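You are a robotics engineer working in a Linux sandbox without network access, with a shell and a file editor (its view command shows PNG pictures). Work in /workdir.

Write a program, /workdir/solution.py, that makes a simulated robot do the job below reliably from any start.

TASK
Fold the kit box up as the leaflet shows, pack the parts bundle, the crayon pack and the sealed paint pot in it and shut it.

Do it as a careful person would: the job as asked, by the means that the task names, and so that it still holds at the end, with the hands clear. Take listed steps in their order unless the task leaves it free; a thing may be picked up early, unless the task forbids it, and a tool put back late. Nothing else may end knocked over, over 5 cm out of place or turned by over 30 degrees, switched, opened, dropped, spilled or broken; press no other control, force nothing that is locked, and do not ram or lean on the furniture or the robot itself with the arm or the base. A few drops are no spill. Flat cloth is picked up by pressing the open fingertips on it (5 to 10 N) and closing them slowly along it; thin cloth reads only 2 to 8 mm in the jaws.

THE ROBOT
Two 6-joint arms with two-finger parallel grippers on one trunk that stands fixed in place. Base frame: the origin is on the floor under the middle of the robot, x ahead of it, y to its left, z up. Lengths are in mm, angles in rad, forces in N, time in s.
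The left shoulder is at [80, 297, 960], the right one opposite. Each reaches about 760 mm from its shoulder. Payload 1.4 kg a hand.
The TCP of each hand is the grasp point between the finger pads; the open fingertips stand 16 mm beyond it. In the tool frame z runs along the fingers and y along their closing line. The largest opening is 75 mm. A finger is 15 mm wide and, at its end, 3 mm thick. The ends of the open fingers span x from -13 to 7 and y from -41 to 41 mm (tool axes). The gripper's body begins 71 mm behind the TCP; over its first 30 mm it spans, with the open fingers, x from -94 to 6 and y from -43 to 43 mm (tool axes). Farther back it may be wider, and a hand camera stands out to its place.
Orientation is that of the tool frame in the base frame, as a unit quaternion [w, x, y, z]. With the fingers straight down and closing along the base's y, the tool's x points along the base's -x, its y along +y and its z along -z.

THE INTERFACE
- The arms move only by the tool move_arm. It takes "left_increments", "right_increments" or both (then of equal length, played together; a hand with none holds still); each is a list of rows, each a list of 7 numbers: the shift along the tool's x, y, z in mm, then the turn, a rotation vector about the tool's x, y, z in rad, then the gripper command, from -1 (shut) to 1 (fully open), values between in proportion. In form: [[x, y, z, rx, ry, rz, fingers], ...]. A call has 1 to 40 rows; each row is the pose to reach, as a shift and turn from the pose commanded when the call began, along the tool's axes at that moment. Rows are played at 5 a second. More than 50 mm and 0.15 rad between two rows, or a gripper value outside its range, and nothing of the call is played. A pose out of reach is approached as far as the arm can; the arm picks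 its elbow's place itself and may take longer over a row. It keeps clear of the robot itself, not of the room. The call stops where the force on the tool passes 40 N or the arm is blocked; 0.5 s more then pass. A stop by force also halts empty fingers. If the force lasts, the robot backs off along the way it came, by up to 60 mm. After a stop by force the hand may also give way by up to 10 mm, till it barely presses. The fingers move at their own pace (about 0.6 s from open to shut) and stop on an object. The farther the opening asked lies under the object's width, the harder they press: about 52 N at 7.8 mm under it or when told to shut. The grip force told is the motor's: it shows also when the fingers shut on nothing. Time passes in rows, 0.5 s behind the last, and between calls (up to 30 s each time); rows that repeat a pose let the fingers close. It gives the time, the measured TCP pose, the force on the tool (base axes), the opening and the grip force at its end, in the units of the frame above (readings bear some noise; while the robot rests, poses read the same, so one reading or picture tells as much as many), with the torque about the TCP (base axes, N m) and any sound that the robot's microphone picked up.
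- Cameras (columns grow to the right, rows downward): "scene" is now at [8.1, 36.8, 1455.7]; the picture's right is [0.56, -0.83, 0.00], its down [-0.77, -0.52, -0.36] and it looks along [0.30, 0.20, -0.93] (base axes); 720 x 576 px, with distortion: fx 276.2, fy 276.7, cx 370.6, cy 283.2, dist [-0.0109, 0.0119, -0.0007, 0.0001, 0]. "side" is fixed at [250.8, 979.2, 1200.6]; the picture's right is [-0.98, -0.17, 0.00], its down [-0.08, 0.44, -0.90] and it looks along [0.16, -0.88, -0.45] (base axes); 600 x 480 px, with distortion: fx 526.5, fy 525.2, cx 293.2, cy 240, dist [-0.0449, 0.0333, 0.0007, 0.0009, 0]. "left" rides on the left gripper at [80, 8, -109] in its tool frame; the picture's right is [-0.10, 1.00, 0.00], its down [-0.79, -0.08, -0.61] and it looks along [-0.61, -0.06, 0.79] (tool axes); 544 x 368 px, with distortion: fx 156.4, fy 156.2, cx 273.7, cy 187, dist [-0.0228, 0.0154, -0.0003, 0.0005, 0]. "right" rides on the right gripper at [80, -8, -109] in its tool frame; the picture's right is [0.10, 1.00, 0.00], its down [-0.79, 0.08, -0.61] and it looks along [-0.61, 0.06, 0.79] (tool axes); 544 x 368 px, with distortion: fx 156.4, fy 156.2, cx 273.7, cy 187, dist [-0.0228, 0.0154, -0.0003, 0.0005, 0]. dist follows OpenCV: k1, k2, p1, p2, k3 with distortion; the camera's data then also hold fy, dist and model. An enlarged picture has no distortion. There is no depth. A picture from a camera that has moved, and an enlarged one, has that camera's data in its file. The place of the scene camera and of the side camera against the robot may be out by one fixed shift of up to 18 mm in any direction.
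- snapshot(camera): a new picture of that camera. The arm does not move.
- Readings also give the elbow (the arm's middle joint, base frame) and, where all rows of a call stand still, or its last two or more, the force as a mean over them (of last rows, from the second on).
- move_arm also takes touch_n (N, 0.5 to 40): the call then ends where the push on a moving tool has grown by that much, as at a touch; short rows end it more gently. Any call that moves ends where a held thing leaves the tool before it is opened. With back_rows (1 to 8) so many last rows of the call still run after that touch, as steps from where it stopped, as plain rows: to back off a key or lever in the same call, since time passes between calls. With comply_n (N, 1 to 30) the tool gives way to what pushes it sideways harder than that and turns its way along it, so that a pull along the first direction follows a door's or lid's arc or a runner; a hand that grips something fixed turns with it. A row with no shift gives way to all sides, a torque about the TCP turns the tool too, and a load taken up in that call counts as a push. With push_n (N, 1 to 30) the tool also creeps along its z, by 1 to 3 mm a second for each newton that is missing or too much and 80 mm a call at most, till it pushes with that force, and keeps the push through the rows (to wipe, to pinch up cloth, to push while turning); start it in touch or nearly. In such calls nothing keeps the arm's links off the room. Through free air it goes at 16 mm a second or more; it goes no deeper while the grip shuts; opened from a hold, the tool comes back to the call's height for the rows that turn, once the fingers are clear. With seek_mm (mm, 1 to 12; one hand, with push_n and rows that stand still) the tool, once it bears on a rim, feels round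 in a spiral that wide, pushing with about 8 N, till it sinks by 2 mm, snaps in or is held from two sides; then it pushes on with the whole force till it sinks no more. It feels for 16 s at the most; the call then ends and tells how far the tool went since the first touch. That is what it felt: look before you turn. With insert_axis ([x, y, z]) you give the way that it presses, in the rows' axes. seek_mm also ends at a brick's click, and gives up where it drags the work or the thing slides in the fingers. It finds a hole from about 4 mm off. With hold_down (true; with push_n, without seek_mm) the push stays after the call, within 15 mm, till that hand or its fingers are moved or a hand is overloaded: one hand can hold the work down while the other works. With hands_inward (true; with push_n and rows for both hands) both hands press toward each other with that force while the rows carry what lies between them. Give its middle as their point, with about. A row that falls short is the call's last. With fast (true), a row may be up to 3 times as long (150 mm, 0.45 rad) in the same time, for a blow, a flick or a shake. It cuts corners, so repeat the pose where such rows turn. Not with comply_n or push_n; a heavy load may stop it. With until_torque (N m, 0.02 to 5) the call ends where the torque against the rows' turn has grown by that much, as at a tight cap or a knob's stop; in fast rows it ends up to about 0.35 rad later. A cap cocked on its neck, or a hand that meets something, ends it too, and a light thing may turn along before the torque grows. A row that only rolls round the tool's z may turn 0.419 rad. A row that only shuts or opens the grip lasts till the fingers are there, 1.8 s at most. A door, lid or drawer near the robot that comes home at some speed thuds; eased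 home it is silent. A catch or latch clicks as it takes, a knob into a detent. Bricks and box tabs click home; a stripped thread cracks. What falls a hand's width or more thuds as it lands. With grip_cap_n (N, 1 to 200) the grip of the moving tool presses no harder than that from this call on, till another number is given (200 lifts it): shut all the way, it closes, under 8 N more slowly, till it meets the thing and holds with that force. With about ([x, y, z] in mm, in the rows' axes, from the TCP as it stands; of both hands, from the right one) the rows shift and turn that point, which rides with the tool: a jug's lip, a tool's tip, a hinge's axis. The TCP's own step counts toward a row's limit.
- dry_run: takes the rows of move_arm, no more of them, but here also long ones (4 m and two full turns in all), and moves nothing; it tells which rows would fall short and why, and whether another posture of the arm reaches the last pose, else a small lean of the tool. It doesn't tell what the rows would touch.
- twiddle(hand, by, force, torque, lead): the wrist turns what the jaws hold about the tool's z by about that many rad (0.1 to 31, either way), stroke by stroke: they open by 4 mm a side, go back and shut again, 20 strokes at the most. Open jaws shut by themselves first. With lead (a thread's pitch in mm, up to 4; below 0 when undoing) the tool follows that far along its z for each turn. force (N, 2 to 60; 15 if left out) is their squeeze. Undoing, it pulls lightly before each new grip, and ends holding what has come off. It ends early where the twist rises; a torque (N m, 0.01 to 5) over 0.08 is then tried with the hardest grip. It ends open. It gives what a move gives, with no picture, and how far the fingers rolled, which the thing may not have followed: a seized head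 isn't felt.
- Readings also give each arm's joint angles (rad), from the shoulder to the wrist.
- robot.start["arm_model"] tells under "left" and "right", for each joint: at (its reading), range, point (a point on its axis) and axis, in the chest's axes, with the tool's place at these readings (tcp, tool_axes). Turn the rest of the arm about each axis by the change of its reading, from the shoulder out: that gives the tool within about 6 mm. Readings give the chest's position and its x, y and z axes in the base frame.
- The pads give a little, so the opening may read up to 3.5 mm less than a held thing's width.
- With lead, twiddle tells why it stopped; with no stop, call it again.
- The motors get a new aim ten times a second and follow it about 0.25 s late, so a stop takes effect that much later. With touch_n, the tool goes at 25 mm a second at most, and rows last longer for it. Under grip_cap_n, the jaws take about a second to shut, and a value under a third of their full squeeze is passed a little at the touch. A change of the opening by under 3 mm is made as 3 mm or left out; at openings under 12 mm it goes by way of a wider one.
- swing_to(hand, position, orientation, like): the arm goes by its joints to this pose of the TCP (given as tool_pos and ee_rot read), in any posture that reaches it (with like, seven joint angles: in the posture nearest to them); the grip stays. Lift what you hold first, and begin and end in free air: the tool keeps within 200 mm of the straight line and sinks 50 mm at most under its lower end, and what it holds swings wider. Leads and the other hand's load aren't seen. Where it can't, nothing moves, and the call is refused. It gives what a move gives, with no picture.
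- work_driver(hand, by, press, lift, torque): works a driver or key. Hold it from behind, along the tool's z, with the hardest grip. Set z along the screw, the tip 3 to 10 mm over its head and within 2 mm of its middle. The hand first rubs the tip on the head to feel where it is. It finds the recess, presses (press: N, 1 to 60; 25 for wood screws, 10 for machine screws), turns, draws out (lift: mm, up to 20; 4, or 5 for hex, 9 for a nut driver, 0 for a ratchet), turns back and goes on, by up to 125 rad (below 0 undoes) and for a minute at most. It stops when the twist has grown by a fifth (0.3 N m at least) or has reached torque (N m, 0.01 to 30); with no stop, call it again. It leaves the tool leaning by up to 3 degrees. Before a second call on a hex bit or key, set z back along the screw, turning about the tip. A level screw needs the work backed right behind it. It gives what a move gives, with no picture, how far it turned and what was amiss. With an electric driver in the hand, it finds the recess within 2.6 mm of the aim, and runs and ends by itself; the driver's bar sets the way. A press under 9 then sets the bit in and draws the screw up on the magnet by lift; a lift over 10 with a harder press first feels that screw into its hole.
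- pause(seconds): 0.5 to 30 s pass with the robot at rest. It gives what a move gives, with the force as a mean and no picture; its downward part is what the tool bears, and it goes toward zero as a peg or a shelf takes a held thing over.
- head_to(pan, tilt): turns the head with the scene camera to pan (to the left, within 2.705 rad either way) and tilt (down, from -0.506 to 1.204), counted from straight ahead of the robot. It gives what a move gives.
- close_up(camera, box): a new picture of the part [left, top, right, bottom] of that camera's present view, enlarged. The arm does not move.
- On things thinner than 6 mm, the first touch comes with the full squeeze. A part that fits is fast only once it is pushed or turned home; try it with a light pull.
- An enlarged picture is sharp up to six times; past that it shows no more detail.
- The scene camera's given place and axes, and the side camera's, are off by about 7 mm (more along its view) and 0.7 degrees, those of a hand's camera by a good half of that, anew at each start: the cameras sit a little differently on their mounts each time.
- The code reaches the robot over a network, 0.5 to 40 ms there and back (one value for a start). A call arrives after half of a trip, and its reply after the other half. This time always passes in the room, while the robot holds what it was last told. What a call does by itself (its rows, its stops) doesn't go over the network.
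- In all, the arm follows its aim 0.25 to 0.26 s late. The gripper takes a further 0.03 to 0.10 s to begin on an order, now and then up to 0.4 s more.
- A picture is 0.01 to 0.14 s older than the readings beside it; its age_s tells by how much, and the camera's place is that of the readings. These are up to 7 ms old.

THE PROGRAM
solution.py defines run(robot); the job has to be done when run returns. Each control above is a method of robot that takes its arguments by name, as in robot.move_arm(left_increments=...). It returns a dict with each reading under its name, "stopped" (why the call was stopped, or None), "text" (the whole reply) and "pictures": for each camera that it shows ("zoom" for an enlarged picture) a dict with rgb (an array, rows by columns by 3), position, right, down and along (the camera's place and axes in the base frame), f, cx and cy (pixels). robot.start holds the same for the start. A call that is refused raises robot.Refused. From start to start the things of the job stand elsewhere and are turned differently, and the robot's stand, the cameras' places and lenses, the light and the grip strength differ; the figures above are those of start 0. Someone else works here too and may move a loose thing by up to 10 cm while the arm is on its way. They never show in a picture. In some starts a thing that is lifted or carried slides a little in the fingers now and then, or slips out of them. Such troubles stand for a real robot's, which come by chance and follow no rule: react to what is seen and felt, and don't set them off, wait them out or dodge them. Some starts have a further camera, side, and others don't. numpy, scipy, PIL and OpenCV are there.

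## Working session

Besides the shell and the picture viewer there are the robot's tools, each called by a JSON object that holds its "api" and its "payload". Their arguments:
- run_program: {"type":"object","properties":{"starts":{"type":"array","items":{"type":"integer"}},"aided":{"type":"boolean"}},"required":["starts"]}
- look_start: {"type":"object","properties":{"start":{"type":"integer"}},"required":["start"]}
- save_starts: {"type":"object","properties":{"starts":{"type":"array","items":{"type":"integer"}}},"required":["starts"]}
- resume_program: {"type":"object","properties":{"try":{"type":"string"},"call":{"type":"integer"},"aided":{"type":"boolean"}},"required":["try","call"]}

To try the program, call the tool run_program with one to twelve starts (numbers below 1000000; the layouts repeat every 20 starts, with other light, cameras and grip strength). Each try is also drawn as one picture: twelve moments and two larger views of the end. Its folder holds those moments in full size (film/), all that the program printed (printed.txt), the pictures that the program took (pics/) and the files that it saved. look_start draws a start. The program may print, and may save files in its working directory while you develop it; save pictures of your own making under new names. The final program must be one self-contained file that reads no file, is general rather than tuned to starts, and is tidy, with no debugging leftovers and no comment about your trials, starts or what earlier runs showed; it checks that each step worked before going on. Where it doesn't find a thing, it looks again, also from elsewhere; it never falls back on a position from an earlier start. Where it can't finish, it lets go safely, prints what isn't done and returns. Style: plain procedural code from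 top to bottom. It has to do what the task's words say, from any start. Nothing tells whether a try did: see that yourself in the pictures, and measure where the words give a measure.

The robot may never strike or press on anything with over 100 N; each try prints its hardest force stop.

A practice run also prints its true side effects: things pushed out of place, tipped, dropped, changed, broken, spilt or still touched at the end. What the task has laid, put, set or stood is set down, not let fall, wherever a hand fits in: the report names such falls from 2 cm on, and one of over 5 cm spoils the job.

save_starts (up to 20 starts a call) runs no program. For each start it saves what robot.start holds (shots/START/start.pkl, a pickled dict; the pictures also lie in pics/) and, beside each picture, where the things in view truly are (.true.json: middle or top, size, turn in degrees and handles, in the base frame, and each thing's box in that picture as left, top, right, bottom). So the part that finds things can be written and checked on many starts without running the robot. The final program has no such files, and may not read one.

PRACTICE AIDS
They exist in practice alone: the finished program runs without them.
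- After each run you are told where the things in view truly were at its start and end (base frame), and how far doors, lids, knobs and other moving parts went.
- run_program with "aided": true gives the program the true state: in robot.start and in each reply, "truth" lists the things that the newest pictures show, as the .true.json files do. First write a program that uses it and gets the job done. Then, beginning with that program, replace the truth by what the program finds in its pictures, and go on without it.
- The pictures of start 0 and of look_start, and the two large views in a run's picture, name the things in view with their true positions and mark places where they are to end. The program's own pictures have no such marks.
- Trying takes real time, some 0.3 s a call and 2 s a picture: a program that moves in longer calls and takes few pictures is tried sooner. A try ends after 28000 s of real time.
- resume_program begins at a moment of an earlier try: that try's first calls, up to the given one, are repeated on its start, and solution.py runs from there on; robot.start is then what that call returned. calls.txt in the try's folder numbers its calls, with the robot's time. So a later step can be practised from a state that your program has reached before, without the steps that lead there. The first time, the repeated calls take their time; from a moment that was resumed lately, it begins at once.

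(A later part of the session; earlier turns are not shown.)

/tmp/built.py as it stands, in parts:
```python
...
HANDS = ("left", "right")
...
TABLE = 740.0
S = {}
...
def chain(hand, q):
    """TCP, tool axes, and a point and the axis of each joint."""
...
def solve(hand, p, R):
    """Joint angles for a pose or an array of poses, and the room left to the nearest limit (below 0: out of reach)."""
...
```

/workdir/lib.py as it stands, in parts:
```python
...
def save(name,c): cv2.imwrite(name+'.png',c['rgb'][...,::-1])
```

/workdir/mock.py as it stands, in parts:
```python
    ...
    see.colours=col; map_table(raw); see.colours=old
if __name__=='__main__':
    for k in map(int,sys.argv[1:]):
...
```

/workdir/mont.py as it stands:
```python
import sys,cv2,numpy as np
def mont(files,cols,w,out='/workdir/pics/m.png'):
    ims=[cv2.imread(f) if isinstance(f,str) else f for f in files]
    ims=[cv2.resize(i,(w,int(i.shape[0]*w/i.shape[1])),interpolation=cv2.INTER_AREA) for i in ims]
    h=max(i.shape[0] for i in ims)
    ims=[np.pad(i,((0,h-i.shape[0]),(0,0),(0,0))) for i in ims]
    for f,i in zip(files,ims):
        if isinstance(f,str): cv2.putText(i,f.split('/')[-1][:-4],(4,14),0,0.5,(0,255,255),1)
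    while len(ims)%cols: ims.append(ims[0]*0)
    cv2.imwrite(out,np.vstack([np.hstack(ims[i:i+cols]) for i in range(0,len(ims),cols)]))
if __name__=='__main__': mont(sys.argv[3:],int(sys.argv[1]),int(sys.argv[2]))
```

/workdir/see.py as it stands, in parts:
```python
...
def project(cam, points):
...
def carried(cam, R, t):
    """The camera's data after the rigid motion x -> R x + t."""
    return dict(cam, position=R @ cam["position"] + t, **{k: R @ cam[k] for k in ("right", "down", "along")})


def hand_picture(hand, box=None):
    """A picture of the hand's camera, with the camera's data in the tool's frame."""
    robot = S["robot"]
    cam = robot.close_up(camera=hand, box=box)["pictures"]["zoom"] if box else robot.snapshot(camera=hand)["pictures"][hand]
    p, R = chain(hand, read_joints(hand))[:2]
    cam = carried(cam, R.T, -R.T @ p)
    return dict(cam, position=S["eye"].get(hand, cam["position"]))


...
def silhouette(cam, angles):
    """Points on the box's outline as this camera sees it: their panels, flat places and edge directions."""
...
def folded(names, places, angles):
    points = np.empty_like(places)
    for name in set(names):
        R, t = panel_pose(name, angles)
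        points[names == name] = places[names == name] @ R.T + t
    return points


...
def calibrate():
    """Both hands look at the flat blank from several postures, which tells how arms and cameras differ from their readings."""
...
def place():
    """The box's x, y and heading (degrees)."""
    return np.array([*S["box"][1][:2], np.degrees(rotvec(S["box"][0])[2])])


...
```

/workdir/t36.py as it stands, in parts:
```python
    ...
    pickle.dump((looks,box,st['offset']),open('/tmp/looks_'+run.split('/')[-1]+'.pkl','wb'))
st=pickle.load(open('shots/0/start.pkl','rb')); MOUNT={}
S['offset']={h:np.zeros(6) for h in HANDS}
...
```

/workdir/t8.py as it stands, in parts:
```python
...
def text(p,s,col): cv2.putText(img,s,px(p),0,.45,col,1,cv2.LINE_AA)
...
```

View /workdir/pics/a.png

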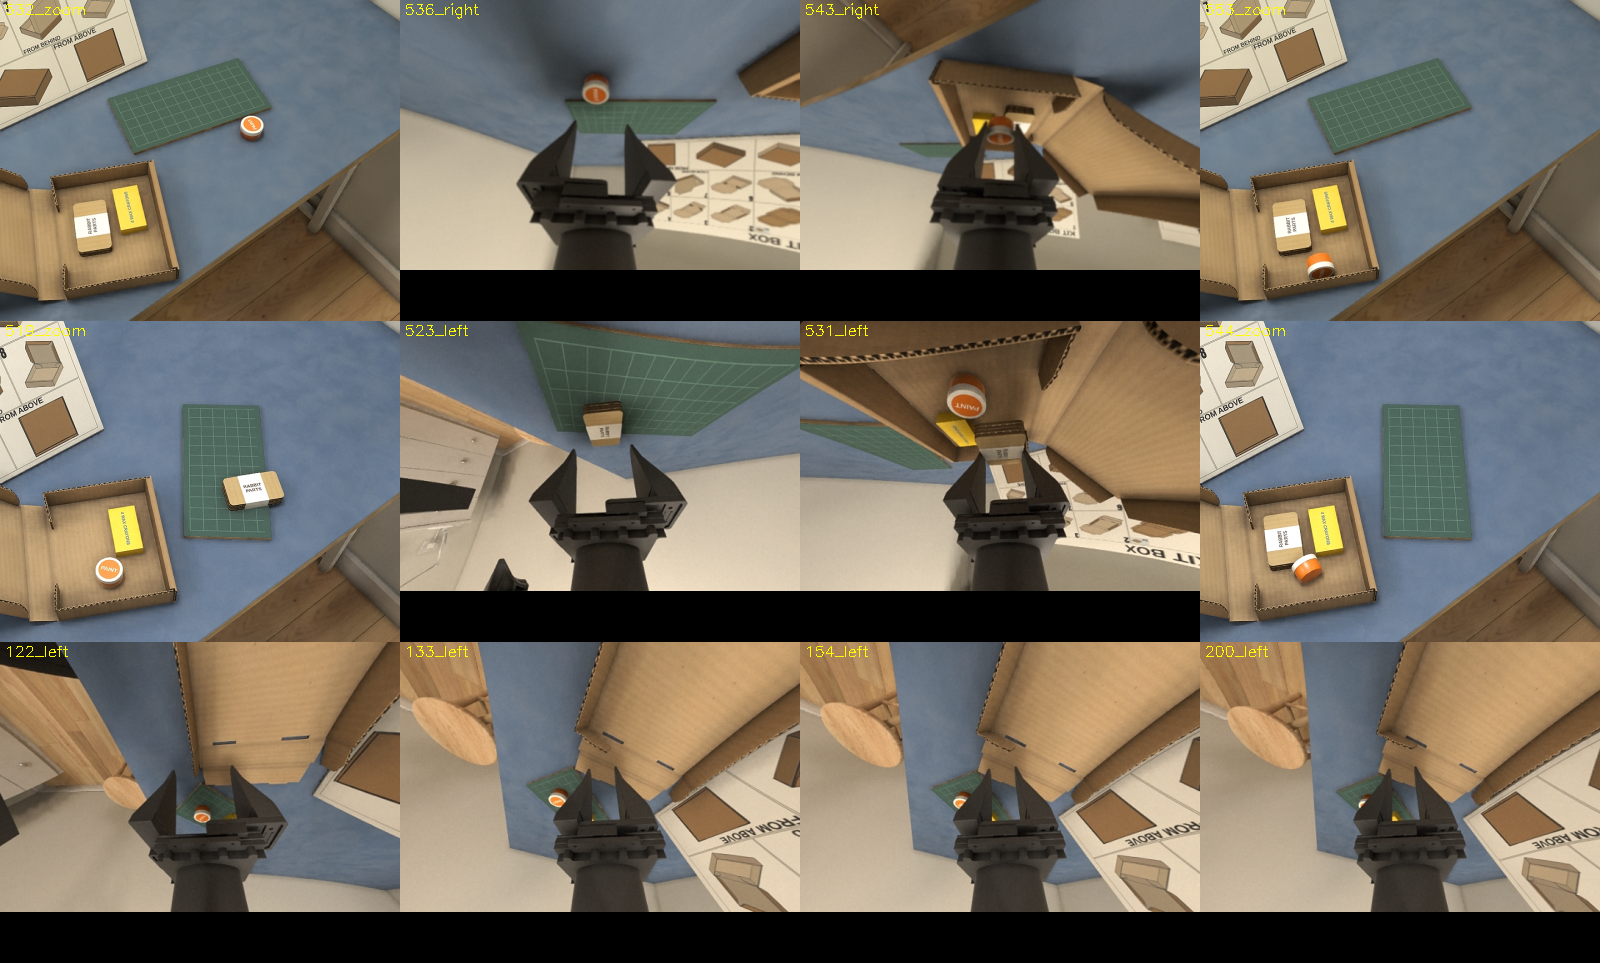

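```bash
cd /workdir; sed -n 95,329p core.py
```

```text
def read_joints(hand):
    return np.delete(S["reply"][hand + "_joint angles"], 2)


def true_joints(hand):
    return read_joints(hand) + S["offset"][hand]


def to_base(p, R):
    RB, tB = S["box"]
    return tB + RB @ p, RB @ R


def to_box(p, R):
    RB, tB = S["box"]
    return RB.T @ (p - tB), RB.T @ R


def where(hand, point=TIP):
    """Where a point of the tool is, in the box's frame."""
    p, R = to_box(*chain(hand, true_joints(hand))[:2])
    return p + R @ point


def anchor(hand):
    """Give the arm an absolute aim at the place where it is, so that later steps are known exactly."""
    q = np.clip(read_joints(hand), LOW + 0.02, HIGH - 0.02)
    p, R = chain(hand, q)[:2]
    try:
        S["reply"] = S["robot"].swing_to(hand=hand, position=p.tolist(),
                                         orientation=np.roll(Rotation.from_matrix(R).as_quat(), 1).tolist())
        S["aim"][hand] = q
    except S["robot"].Refused:
        print("   ! anchor refused", hand)  #dev
        S["aim"].setdefault(hand, q)
    S["goal"][hand] = q + S["offset"][hand]
    S["load"][hand] = np.zeros(6)
    S["lead"][hand] = np.zeros(6)


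def bridged(hand, rows):
    """The rows, with more put in between where a step would be too long."""
    last, result = S["aim"][hand], []
    for aim, opening in rows:
        (p0, R0), (p1, R1) = chain(hand, last)[:2], chain(hand, aim)[:2]
        parts = int(max(np.linalg.norm(p1 - p0) / 42, np.linalg.norm(rotvec(R0.T @ R1)) / 0.135)) + 1
        result += [(last + (aim - last) * k / parts, opening) for k in range(1, parts + 1)]
        last = aim
    return result


def send(aims, **options):
    """Play lists of (motor angles, opening), one list for each hand that moves."""
    S["let go"] = False
    while any(aims.values()):
        aims = {hand: bridged(hand, rows) for hand, rows in aims.items() if rows}
        count, call = min(40, max(map(len, aims.values()))), {}
        for hand, rows in aims.items():
            rows = (rows + rows[-1:] * count)[:count]
            p0, R0 = chain(hand, S["aim"][hand])[:2]
            call[hand + "_increments"] = []
            for q, opening in rows:
                p, R = chain(hand, q)[:2]
                call[hand + "_increments"].append([*(R0.T @ (p - p0)).tolist(), *rotvec(R0.T @ R).tolist(),
                                                   float(np.clip(opening / 37.5 - 1, -1, 1))])
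            S["aim"][hand], S["opening"][hand] = rows[-1]
        reply = S["reply"] = S["robot"].move_arm(**call, **options)
        S["clicks"] += reply["text"].count("click")
        S["lasttext"] = reply["text"]  #dev
        if "heard" in reply["text"]: print("   SOUND", [l for l in reply["text"].split("\n") if "heard" in l])  #dev
        stopped, short = reply["stopped"], [hand for hand in aims if hand + " hand out of reach" in reply["text"]]
        if stopped or short:
            print("   !", stopped and stopped[:75], [l[55:330] for l in reply["text"].split("\n") if "out of reach" in l])  #dev
            meant = {key: dict(S[key]) for key in ("goal", "load", "lead")}
            for hand in (aims if stopped else short):
                del S["aim"][hand]
                anchor(hand)
            if short or "left the tool" not in stopped:
                raise Stuck(stopped or "out of reach")
            S.update(meant, **{"let go": True})
            count = min([count] + [int(row) for row in re.findall(r"row (\d+)", stopped)])
            aims = {hand: rows + rows[-1:] for hand, rows in aims.items()}
        aims = {hand: rows[count:] for hand, rows in aims.items()}


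def motor_rows(hand, goals):
    """Motor aims for (true angles, torques, opening): each joint is led by its drag and by its load."""
    rows = []
    for q, load, opening in goals:
        band, sag = drag(q)
        S["lead"][hand] = np.clip(S["lead"][hand] + 6 * (q - S["goal"][hand]), -band, band)
        S["goal"][hand], S["load"][hand] = q, load
        aim = np.clip(q - S["offset"][hand] + S["lead"][hand] - sag + load / STIFF, LOW + 0.01, HIGH - 0.01)
        aim[2] = max(aim[2], BEND + 0.15)
        rows.append((aim, opening))
    return rows


def pose_joints(hand, p, R, point=TIP):
    return solve(hand, *to_base(np.asarray(p, float) - R @ point, R))


def step(p, R=None, opening=None, point=TIP, push=(0, 0, 0), pace=25.0, wait=0, firm=1.0):
    """One leg of a path: that point of the tool goes straight to p (box frame), pushing with `push` N, or with as much
    as the soft joints can give; `firm` raises that bound."""
    return dict(p=np.asarray(p, float), R=R, opening=opening, point=np.asarray(point, float),
                push=np.asarray(push, float), pace=pace, wait=wait, firm=firm)


def levers(hand, q, point):
    """The torque (N m) at each joint for a push of 1 N along each of the box's axes, at that point of the tool."""
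    tcp, R, points, spins = chain(hand, q)
    return np.cross(spins, tcp + R @ point - points) @ S["box"][0] / 1000


def path_goals(hand, legs):
    goals = []
    q, load0, opening0 = S["goal"][hand], S["load"][hand], S["opening"][hand]
    for leg in legs:
        p0, R0 = to_box(*chain(hand, q)[:2])
        p0 = p0 + R0 @ leg["point"]
        R1 = R0 if leg["R"] is None else leg["R"]
        opening = opening0 if leg["opening"] is None else leg["opening"]
        q1, room = pose_joints(hand, leg["p"], R1, leg["point"])
        if room < -0.03:
            print("   !", leg["p"].round(), q1.round(2), S["box"][1])  #dev
            raise Stuck(f"the {hand} hand can't reach its work")
        load = levers(hand, q1, leg["point"]) @ leg["push"]
        (tcp, R), bent = chain(hand, q1)[:2], chain(hand, q1 + load / STIFF)
        strain = max(np.linalg.norm(bent[0] - tcp) / 108, np.linalg.norm(rotvec(R.T @ bent[1])) / 0.345)
        load *= S["firmness"] / max(1, strain / leg["firm"])
        turn = rotvec(R0.T @ R1)
        span = max(np.linalg.norm(leg["p"] - p0), 200 * np.linalg.norm(turn), 100 * np.abs((load - load0) / STIFF).max())
        count = max(1, int(np.ceil(span / leg["pace"])))
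        for k in range(1, count + 1):
            s = k / count
            q = pose_joints(hand, p0 + (leg["p"] - p0) * s, R0 @ rot(turn * s), leg["point"])[0]
            goals.append((q, load0 + (load - load0) * s, opening))
        goals += goals[-1:] * leg["wait"]
        load0, opening0 = load, opening
    return goals


def follow(hand, *legs, **options):
    return send({hand: motor_rows(hand, path_goals(hand, legs))}, **options)


def move(hand, p, R=None, opening=None, point=TIP, push=(0, 0, 0), pace=25.0, wait=0, **options):
    return follow(hand, step(p, R, opening, point, push, pace, wait), **options)


def swing(hand, *postures, opening=None):
    """Go through these true joint angles, joint by joint."""
    q0, goals = S["goal"][hand], []
    for q in postures:
        count = int(np.abs((q - q0) * [1.6, 1.4, 1.2, 1, 1, 1]).max() / 0.12) + 1
        goals += [(q, np.zeros(6), S["opening"][hand] if opening is None else opening) for q in np.linspace(q0, q, count + 1)[1:]]
        q0 = q
    send({hand: motor_rows(hand, goals)})


def settle(hand, within=0.8):
    """In free air: lead each joint on until the tool is where it was sent."""
    for _ in range(3):
        miss = S["goal"][hand] - true_joints(hand)
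        (p0, R0), (p1, R1) = chain(hand, S["goal"][hand])[:2], chain(hand, true_joints(hand))[:2]
        if np.linalg.norm(p1 - p0) < within and np.linalg.norm(rotvec(R0.T @ R1)) < within / 120:
            break
        band, sag = drag(S["goal"][hand])
        lag = S["aim"][hand] + sag - read_joints(hand)
        lead = np.where(miss * lag > 0, np.maximum(np.abs(lag), 0.8 * band), 0.9 * band) * np.sign(miss)
        lead = np.where(np.abs(miss) < 0.0013, 0.5 * lag, lead)
        S["lead"][hand] = np.clip(lead, -1.6 * band, 1.6 * band)
        aim = np.clip(S["goal"][hand] - S["offset"][hand] + S["lead"][hand] - sag, LOW + 0.01, HIGH - 0.01)
        send({hand: [(aim, S["opening"][hand])] * 2})


def width(hand):
    return S["reply"][hand + "_width"]


def aimed(hand, **more):
    """The leg that keeps the hand where it was last sent."""
    p, R = to_box(*chain(hand, S["goal"][hand])[:2])
    return step(p + R @ TIP, R, **more)


def backed(leg, by, **more):
    """That leg, drawn back along the fingers."""
    return dict(leg, p=leg["p"] - by * leg["R"][:, 2], **more)


def toward_shoulder(hand, p):
    """Heading (degrees) and distance from a point of the box's frame to the arm's base."""
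    d = to_box(BASE[hand], np.eye(3))[0] - p
    return np.degrees(np.arctan2(d[1], d[0])), np.hypot(d[0], d[1])


def eased(hand, leg, z):
    """The joints for a leg at height z, leaned and drawn toward the shoulder as far as it takes to get there."""
    back, p = toward_shoulder(hand, leg["p"])[0], np.array([*leg["p"][:2], z])
    ways = [pose_joints(hand, p + max(0, k - 9) * 12 * heading(back),
                        rot(np.radians(4 * min(k, 9)) * heading(back + 90)) @ leg["R"], leg["point"]) for k in range(24)]
    return max(ways, key=lambda way: min(way[1], 0.04))[0]


def lift(hand, height=75):
    leg = aimed(hand)
    swing(hand, *[eased(hand, leg, min(z, height)) for z in np.arange(leg["p"][2] + 40, height + 30, 40)])


def travel(hand, leg, height=75):
    """Up, over at that height, and down to that leg."""
    lift(hand, height)
    anchor(hand)
    q = eased(hand, leg, max(leg["p"][2], height))
    swing(hand, *[np.array([q[0], *DRAWN_IN])] * int(abs(q[0] - S["goal"][hand][0]) > 0.9), q, opening=leg["opening"])
    follow(hand, dict(leg, push=np.zeros(3), pace=25.0, wait=1))


def park(hand):
    if np.abs(S["goal"][hand] - [PARKED[hand], *DRAWN_IN]).max() > 0.15:
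        lift(hand)
        anchor(hand)
        swing(hand, np.array([S["goal"][hand][0], *DRAWN_IN]), np.array([PARKED[hand], *DRAWN_IN]))


def wake(robot):
    S.update(robot=robot, reply=robot.start, aim={}, goal={}, load={}, lead={}, eye={}, angle={}, clicks=0, holds=False, firmness=1.0,
             failures=0, offset={hand: np.zeros(6) for hand in HANDS}, opening={hand: 75.0 for hand in HANDS},
             box=(np.eye(3), np.array([0, 0, TABLE])))
    for hand in HANDS:
        anchor(hand)
```

```bash
cd /workdir; python3 - <<'E'
import glob,re
from PIL import Image,ImageDraw
tiles=[]
for s in (200,211,216,217,218,219,203,204,201,213):
    fs=sorted(glob.glob(f'runs/179_start{s}/pics/*.png'))
    z=[i for i,f in enumerate(fs) if 'zoom' in f][2:]
    for a,b in zip(z,z[1:]):
        h=[f for f in fs[a:b] if 'left' in f or 'right' in f]
        if len(h)>=2:
            im=Image.open(h[1]).convert('RGB').crop((204,100,344,230)).resize((210,195),Image.LANCZOS)
            ImageDraw.Draw(im).text((2,2),f"{s} {h[1].split('/')[-1][:-4]}",fill=(255,0,0)); tiles.append(im)
W=8; M=Image.new('RGB',(210*W,195*((len(tiles)+W-1)//W)))
for i,t in enumerate(tiles): M.paste(t,(210*(i%W),195*(i//W)))
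M.save('pics/b.png')
E
d=runs/179_start213/pics; e=runs/179_start201/pics; f=runs/179_start209; python3 mont.py 4 420 $d/486_right.png $d/494_right.png $d/505_zoom.png $e/522_zoom.png $e/526_left.png $e/556_left.png $e/564_scene.png $e/568_left.png $e/574_right.png $e/583_left.png $f/pics/204_left.png $f/pics/208_left.png $f/pics/228_left.png $f/pics/246_scene.png $f/pics/253_left.png $f/pics/297_scene.png; cp pics/m.png pics/a.png; tail -45 runs/179_start201/calls.txt | tr '\n' ';'; echo; sed -n 160,215p runs/179_start209/calls.txt | tr '\n' ';'
```

```text
504 987.9 s swing_to;505 989.6 s move_arm;506 990.6 s move_arm;507 990.6 s snapshot;508 993.8 s swing_to;509 994.8 s move_arm;510 995.8 s move_arm;511 996.5 s swing_to;512 997.3 s swing_to;513 1004.2 s move_arm;514 1005.2 s head_to;515 1005.2 s snapshot;516 1006.6 s swing_to;517 1013.3 s move_arm;518 1014.2 s move_arm;519 1014.3 s snapshot;520 1017.2 s swing_to;521 1024.2 s move_arm;522 1024.9 s swing_to;523 1031.4 s move_arm;524 1032.3 s move_arm;525 1032.3 s snapshot;526 1035.3 s move_arm;527 1037.7 s move_arm;528 1038.6 s move_arm;529 1039.5 s move_arm;530 1040.5 s move_arm;531 1041.2 s swing_to;532 1047.9 s move_arm;533 1048.9 s move_arm;534 1048.9 s snapshot;535 1051.5 s swing_to;536 1053.2 s move_arm;537 1054.0 s swing_to;538 1054.7 s swing_to;539 1055.9 s move_arm;540 1056.7 s swing_to;541 1057.4 s move_arm;542 1058.2 s swing_to;543 1058.9 s move_arm;544 1059.7 s swing_to;545 1065.6 s move_arm;546 1066.6 s move_arm;547 1067.3 s swing_to;548 1074.3 s move_arm;
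160 306.0 s move_arm;161 306.1 s snapshot;162 307.8 s move_arm;163 308.7 s move_arm;164 309.6 s move_arm;165 310.6 s move_arm;166 312.4 s move_arm;167 318.7 s move_arm;168 327.3 s move_arm;169 328.6 s move_arm;170 328.7 s snapshot;171 330.1 s swing_to;172 332.5 s move_arm;173 333.4 s move_arm;174 333.4 s snapshot;175 336.9 s move_arm;176 339.0 s move_arm;177 339.8 s swing_to;178 345.3 s move_arm;179 346.3 s move_arm;180 347.9 s move_arm;181 349.1 s move_arm;182 350.2 s move_arm;183 351.4 s move_arm;184 352.6 s move_arm;185 353.3 s move_arm;186 354.4 s move_arm;187 359.8 s move_arm;188 361.6 s move_arm;189 362.3 s swing_to;190 364.9 s move_arm;191 365.8 s move_arm;192 365.9 s snapshot;193 369.6 s move_arm;194 370.8 s move_arm;195 374.9 s move_arm;196 376.5 s move_arm;197 377.3 s swing_to;198 378.2 s move_arm;199 379.4 s move_arm;200 380.1 s swing_to;201 381.1 s move_arm;202 382.1 s move_arm;203 382.9 s move_arm;204 383.6 s swing_to;205 390.8 s move_arm;206 391.6 s swing_to;207 397.3 s move_arm;208 398.3 s head_to;209 398.4 s snapshot;210 399.9 s swing_to;211 405.6 s move_arm;212 406.9 s move_arm;213 407.7 s swing_to;214 415.4 s move_arm;215 416.4 s move_arm;
```

View /workdir/pics/b.png

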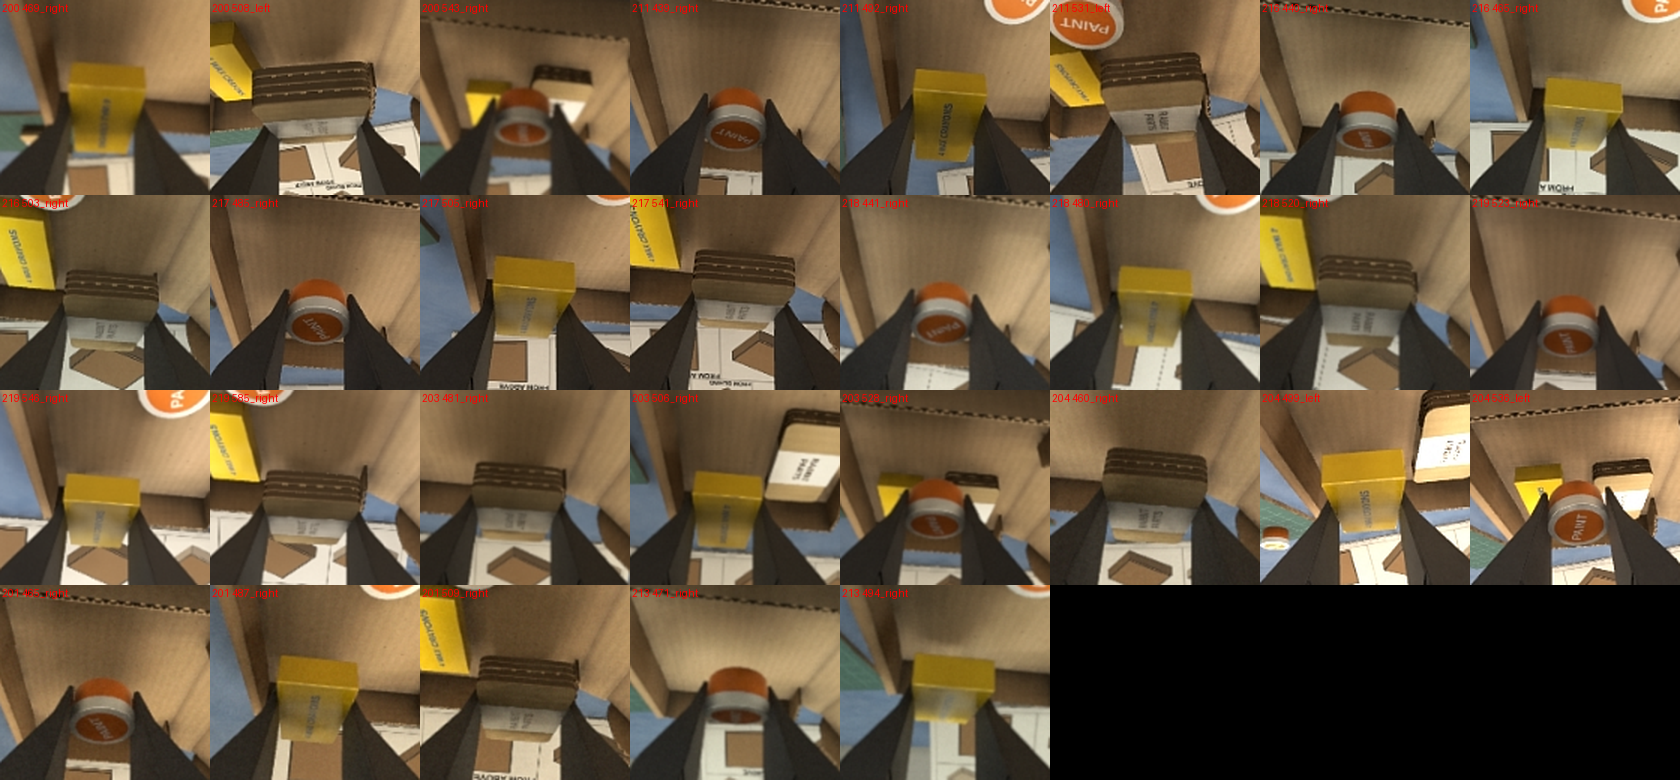

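View /workdir/pics/a.png

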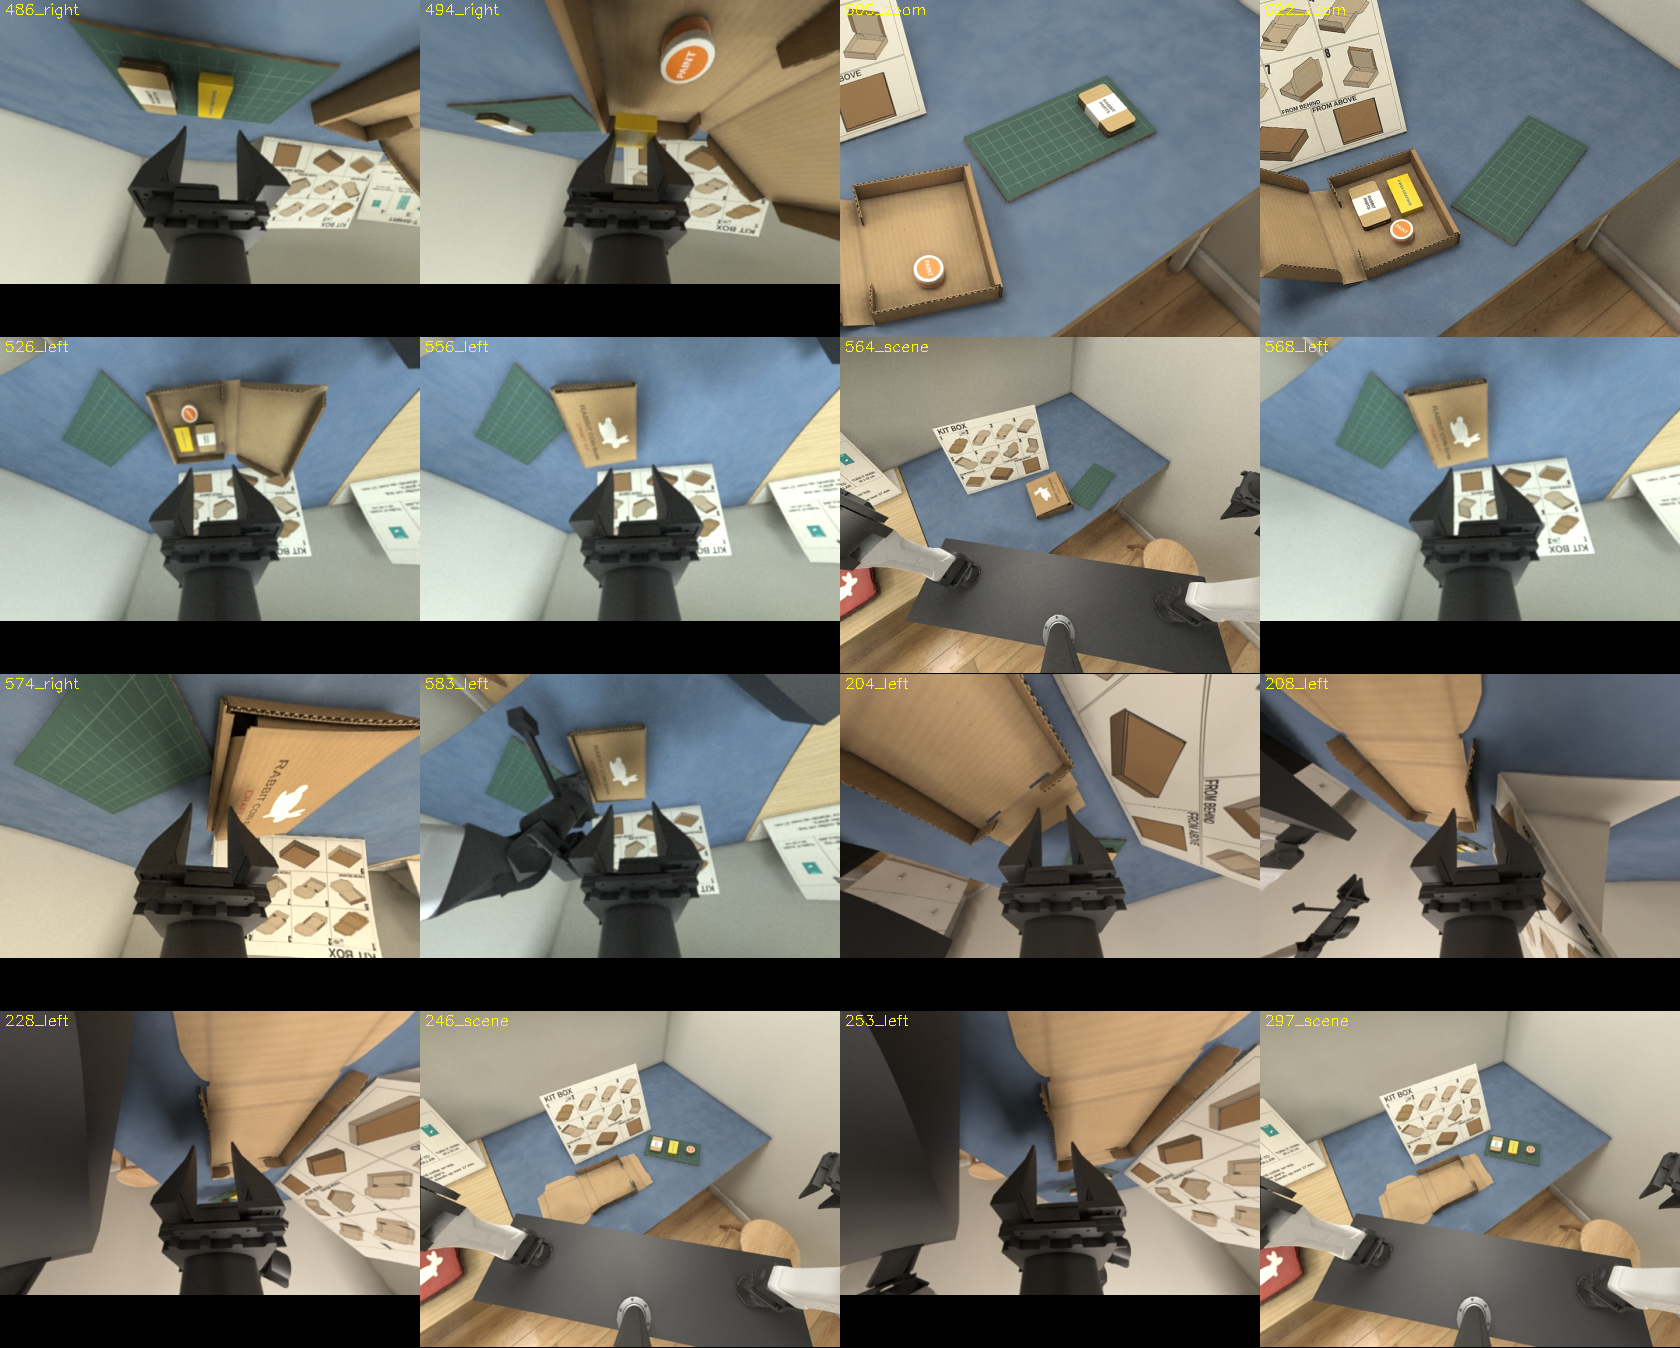

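```bash
cd /workdir; cat > rp.py <<'E'
import json,sys,glob,os
from pack import *
import see,core,job,pack as pk
from PIL import Image
def load(f):
    j=json.load(open(f[:-3]+'json')); c={k:np.array(v) if isinstance(v,list) else v for k,v in j.items()}
    c['rgb']=np.array(Image.open(f).convert('RGB')); return c
st=pickle.load(open('shots/0/start.pkl','rb')); MOUNT={}
S['offset']={h:np.zeros(6) for h in HANDS}
for h in HANDS:
    p,R=chain(h,np.delete(st[h+'_joint angles'],2))[:2]; c=st['pictures'][h]
    MOUNT[h]=(R.T@(c['position']-p),R.T@np.column_stack([c['right'],c['down'],c['along']]))
class Fake:
    class Refused(Exception): pass
    n=0
    def __init__(s,run): s.files=[f for f in sorted(glob.glob(run+'/pics/*.png')) if '000_' not in f]; s.k=0
    def goto(s,num): s.k=[int(os.path.basename(f)[:3]) for f in s.files].index(num)
    def pose(s,f):
        h='left' if 'left' in f else 'right'; c=load(f)
        M=MOUNT[h]; R=np.column_stack([c['right'],c['down'],c['along']])@M[1].T; p=c['position']-R@M[0]
        off=S['offset'][h]; S['offset'][h]=np.zeros(6); q=solve(h,p,R)[0]; S['offset'][h]=off
        S['reply']=dict(S['reply'],**{h+'_joint angles':np.insert(q,2,0)})
    def snapshot(s,camera):
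        f=s.files[s.k]; s.k+=1; assert camera in f,(camera,f)
        if camera!='scene': s.pose(f)
        return dict(pictures={camera:load(f)})
    def close_up(s,camera,box):
        f=s.files[s.k]; s.k+=1
        if camera!='scene': s.pose(s.files[s.k])
        return dict(pictures={'zoom':load(f)})
    def head_to(s,**k): return S['reply']
nop=lambda *a,**k:None
for m in (see,core,job,pk):
    for n in 'travel follow park swing lift anchor settle'.split(): setattr(m,n,nop)
def start(n):
    run=f'runs/179_start{n}'; r=Fake(run); f=f'/tmp/cal{n}.pkl'
    if os.path.exists(f): S.update(pickle.load(open(f,'rb')))
    else:
        S.update(robot=r,reply=dict(st),aim={},goal={h:np.zeros(6) for h in HANDS},eye={},angle={},failures=0,offset={h:np.zeros(6) for h in HANDS},box=(np.eye(3),np.array([0,0,TABLE])))
        S['reply'].pop('pictures'); calibrate(); pickle.dump({k:v for k,v in S.items() if k!='robot'},open(f,'wb'))
    S['robot']=r; return r
def show(cam,R,t,angles,name):
    view=carried(cam,R.T,-R.T@t); names,places,ways=silhouette(view,angles); im=cam['rgb'].copy()
    for p in project(view,folded(names,places,angles)): cv2.circle(im,tuple(int(k) for k in p.round()),1,(255,0,0),-1)
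    Image.fromarray(im).save(f'pics/{name}.png')
if __name__=='__main__': start(int(sys.argv[1])); print(place(),S['offset'])
E
nproc; time (for n in 205 211 201 209 200; do python3 rp.py $n > /tmp/rp$n.txt 2>&1 & done; wait); tail -n 4 /tmp/rp2*.txt | cut -c1-250; cat dev.py | head -65
```

```text
2
==> /tmp/rp200.txt <==
  cal l 144 [-1.4 -0.5  2.5] [0.8 0.8 1.3 0.7 0.7] [  83.4    7.7 -108.2]
  cal l 87 [ 0.3  1.5 -0.3] [0.7 0.8 1.3 0.6 0.8 0.4] [  83.4    7.7 -108.2]
  cal l 106 [ 1.5  0.  -1.1] [0.7 0.8 1.3 0.3 1.1 0.3 0.7] [  83.4    7.7 -108.2]
[371.  250.9  22.6] {'left': array([-0. , -0. ,  0. , -0.1, -0. ,  0. ]), 'right': array([-0. ,  0. ,  0. , -0. , -0. , -0.1])}

==> /tmp/rp201.txt <==
  cal l 145 [-0.8  0.9  0.9] [0.7 0.6 0.3 0.4] [  82.1    7.2 -115.9]
  cal l 96 [ 1.1  2.2 -0. ] [0.7 0.6 0.5 0.6 1. ] [  82.1    7.2 -115.9]
  cal l 99 [ 0.8 -0.9  0.4] [0.7 0.6 0.3 0.7 1.  0.5] [  82.1    7.2 -115.9]
[339.  181.8  37. ] {'left': array([ 0., -0.,  0.,  0.,  0.,  0.]), 'right': array([-0. ,  0. ,  0. ,  0.1, -0. , -0.1])}

==> /tmp/rp205.txt <==
  cal l 103 [-4.  -2.8  0.7] [0.8 0.9 0.6 1.1 0.8] [  73.3    4.8 -102.3]
  cal l 81 [ 1.2  1.1 -1.3] [0.9 1.  0.6 0.6 1.1 0.5] [  73.3    4.8 -102.3]
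  cal l 96 [ 1.8 -0.6  0.4] [0.9 1.1 0.6 0.5 1.1 0.5 0.8] [  73.3    4.8 -102.3]
[298.  156.8  25.8] {'left': array([-0., -0.,  0.,  0.,  0.,  0.]), 'right': array([ 0. , -0. ,  0. , -0.1, -0. , -0. ])}

==> /tmp/rp209.txt <==
  cal l 121 [-0.6  0.2  3. ] [0.8 1.  1.  0.8 0.8] [  83.     6.2 -109.2]
  cal l 92 [0.6 0.8 1.1] [0.8 0.9 1.  0.9 0.7 0.7] [  83.     6.2 -109.2]
  cal l 100 [ 0.6 -1.4 -1.4] [0.7 0.8 1.  0.7 0.8 0.6 0.8] [  83.     6.2 -109.2]
[350.3 168.   46.1] {'left': array([ 0. , -0. ,  0. , -0.1,  0. , -0.1]), 'right': array([ 0. ,  0. , -0. , -0. ,  0.1, -0. ])}

==> /tmp/rp211.txt <==
  cal l 139 [-3.1 -1.1  0.8] [0.6 0.6 0.9 0.9 0.7] [  86.2    7.  -115. ]
  cal l 96 [ 2.4  2.9 -0.7] [0.6 0.6 0.9 0.6 1.2 1. ] [  86.2    7.  -115. ]
  cal l 105 [ 0.9 -0.9  0.4] [0.6 0.6 0.9 0.6 1.1 0.9 0.5] [  86.2    7.  -115. ]
[329.  215.7  40.3] {'left': array([-0. , -0. ,  0. ,  0. ,  0. ,  0.1]), 'right': array([ 0.,  0.,  0., -0.,  0.,  0.])}
import pickle,sys,glob,time
from see import *
np.set_printoptions(precision=1,suppress=True,linewidth=170)
def truth(r=None): return {t['name'].replace('kit box ',''):t for t in (r or S['reply']).get('truth',[])}
SH={'left side':'LS','right side':'RS','left front ear':'LFE','right front ear':'RFE','front wall':'FW','wall top':'WT','inner wall':'IW','left back ear':'LBE','right back ear':'RBE','back wall':'BW','lid':'LID','left lid wing':'LW','right lid wing':'RW','lid flap':'FL','flap':'FL','left wing':'LW','right wing':'RW'}
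def angles():
    t=truth(); b=t.get('kit box')
    la=S.setdefault('la',{}); ch=[k for k in SH if k in t and abs(t[k]['now']-la.get(k,0))>1.5]
    la.update({k:t[k]['now'] for k in ch})
    s=' '.join(f"{SH[k]}={t[k]['now']:.0f}" for k in ch)
    if b:
        k=(b['centre'],b['yaw'],b['tilt'])
        if k!=S.get('lastb'): s+=" box %d,%d,%d %d t%s"%(*k[0],k[1],k[2])
        S['lastb']=k
    return s
class Count:
    def __init__(s,robot,n=0): s.robot=robot; s.n=n; s.start=robot.start; s.Refused=robot.Refused
    def __getattr__(s,k):
        f=getattr(s.robot,k)
        def g(**kw):
            s.n+=1; r=f(**kw)
            if 'truth' in r: S.setdefault('tr',{}).update(truth(r))
            return r
        return g
def keep(name='state'):
    S['n']=S['robot'].n; print('KEEP',name,'call',S['n'],'t',S['reply']['clock'],summary())
    pickle.dump({k:v for k,v in S.items() if k not in('robot','told')},open(f"k{S['n']}.pkl",'wb'))
def summary():
    t=S.get('tr',{}); b=t.get('kit box')
    return ' '.join(f"{SH[k]}={t[k]['now']:.0f}" for k in SH if k in t and abs(t[k]['now'])>3)+(' box %d,%d %d'%(*b['centre'][:2],b['yaw']) if b else '')
def restore(robot,f):
    a,b=f.split('/'); b='k'+b if b.isdigit() else b; S.update(pickle.load(open(glob.glob(f'/workdir/runs/{a}*/{b}.pkl')[0],'rb'))); S['robot']=Count(robot,S['n']); S['told']=told_
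def say(h,tag='',point=TIP):
    r=S['reply']; R=to_box(*chain(h,true_joints(h))[:2])[1]
    print(tag,h[0],where(h,point),'lean',np.degrees(np.arcsin(-R[:2,2])).round(0),'F',(S['box'][0].T@r[h+'_wrist_force']).round(0),'w%.1f'%r[h+'_width'],angles())
def pic(p=(0,0,20),half=110,cam='side'):
    if not S.get('pics') or cam not in S['cams']: return
    c=S['cams'][cam]; u,v=project(c,to_base(np.array(p,float),np.eye(3))[0]); H,W=c['rgb'].shape[:2]
    hv=half*H/W; u=np.clip(u,half,W-half); v=np.clip(v,hv,H-hv)
    return S['robot'].close_up(camera=cam,box=[int(u-half),int(v-hv),int(u+half),int(v+hv)])['pictures']['zoom']
def begin(robot):
    wake(Count(robot)); S['cams']=robot.start['pictures']; S['told']=told_
def overlay(cam,fit,k=2):
    R,t,ang,_=fit; view=carried(cam,R.T,-R.T@t)
    im=cv2.resize(cam['rgb'][...,::-1].copy(),None,fx=k,fy=k)
    n,p,w=silhouette(view,ang)
    for q in project(view,folded(n,p,ang)): cv2.circle(im,tuple(((q+.5)*k*16-8).astype(int).tolist()),16,(0,255,0),-1,cv2.LINE_AA,4)
    return im
def told_(hand,picture,free,guesses,fits):
    true={k.replace('lid wing','wing').replace('lid flap','flap'):v['now'] for k,v in S.get('tr',{}).items() if 'now' in v}
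    R,t,ang,n=max(fits,key=lambda f:f[3]); b=S.get('tr',{}).get('kit box'); RB,tB=S['box']
    pickle.dump(dict(cam=in_box_frame(hand,picture),prior=dict(S['angle']),free=free,guesses=guesses,true=true,fits=fits,box=S['box'],hand=hand,tb=b),open(f"look{S['robot'].n:03d}.pkl",'wb'))
    err=(RB.T@(tB+RB@t-[*b['centre'][:2],740]))[:2].round(0) if b else ''
    print(f"  look{S['robot'].n}",hand[0],[f[3] for f in fits],t[:2].round(0),'%.1f'%np.degrees(rotvec(R)[2]),'err',err,' '.join(f'{SH[k]}={ang[k]:.0f}/{true.get(k,np.nan):.0f}' for k in free))
def told_good(name,x,match,cam):
    tr=S.get('tr',{}); t=tr.get(name.replace('paint','sealed paint')); b=tr.get('kit box'); s=''
    if t and b:
        p=rot(-np.radians(b['yaw'])*Z)@(np.array(t['centre'])-[*b['centre'][:2],740]); s='true %s %d'%(p.round(),(t['yaw']-b['yaw'])%180)
    pickle.dump(dict(cam=cam,name=name,x=x,s=s),open(f"good{S['robot'].n:03d}{name[:2]+name[3]}.pkl",'wb'))
    print(f"  good{S['robot'].n}",name,x.round(),'%.2f'%match,s)
def tell(t):
    T=truth(); a=[T[k]['now'] for k in ('front wall','wall top','inner wall') if k in T]; r=S['reply']; s=''
    if len(a)==3:
        c=np.radians(np.cumsum(a)); L=np.array([37.2,6.7,37.4]); s='v%.1f drop%.2f'%(-81.5-L@np.cos(c),2.23-(L@np.sin(c)-1.35*abs(np.cos(c[2]))))
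    print('tab',t,'g%.0f w%.1f'%(r['right_grip_force'],r['right_width']),where('right',(6,0,16)),'Fz%.0f'%r['right_wrist_force'][2],a,s)
real	0m34.004s
user	1m5.031s
sys	0m0.725s
```

```bash
cd /workdir; ls runs/179_start209/film runs/179_start200/film | tr '\n' ' '; ls runs/179_start200/pics | grep -v json | sed -n 20,50p | tr '\n' ' '; python3 - <<'E'
from PIL import Image
Image.open('runs/179_start209/film.png').crop((0,0,1280,600)).save('pics/a.png')
E
```

```text
runs/179_start200/film: 00_0s.png 01_54s.png 02_131s.png 03_216s.png 04_322s.png 05_590s.png 06_733s.png 07_949s.png 08_1030s.png 09_1049s.png 10_1081s.png 11_1093s.png  runs/179_start209/film: 00_0s.png 01_22s.png 02_50s.png 03_85s.png 04_111s.png 05_133s.png 06_167s.png 07_212s.png 08_264s.png 09_379s.png 10_449s.png 11_549s.png 105_left.png 110_left.png 119_left.png 138_scene.png 142_left.png 164_left.png 170_left.png 174_left.png 185_left.png 190_left.png 200_left.png 204_left.png 224_left.png 242_scene.png 246_left.png 257_left.png 293_scene.png 297_left.png 306_left.png 311_left.png 321_left.png 325_left.png 337_left.png 352_left.png 359_right.png 368_left.png 372_left.png 384_left.png 388_left.png 402_right.png 411_left.png 
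```

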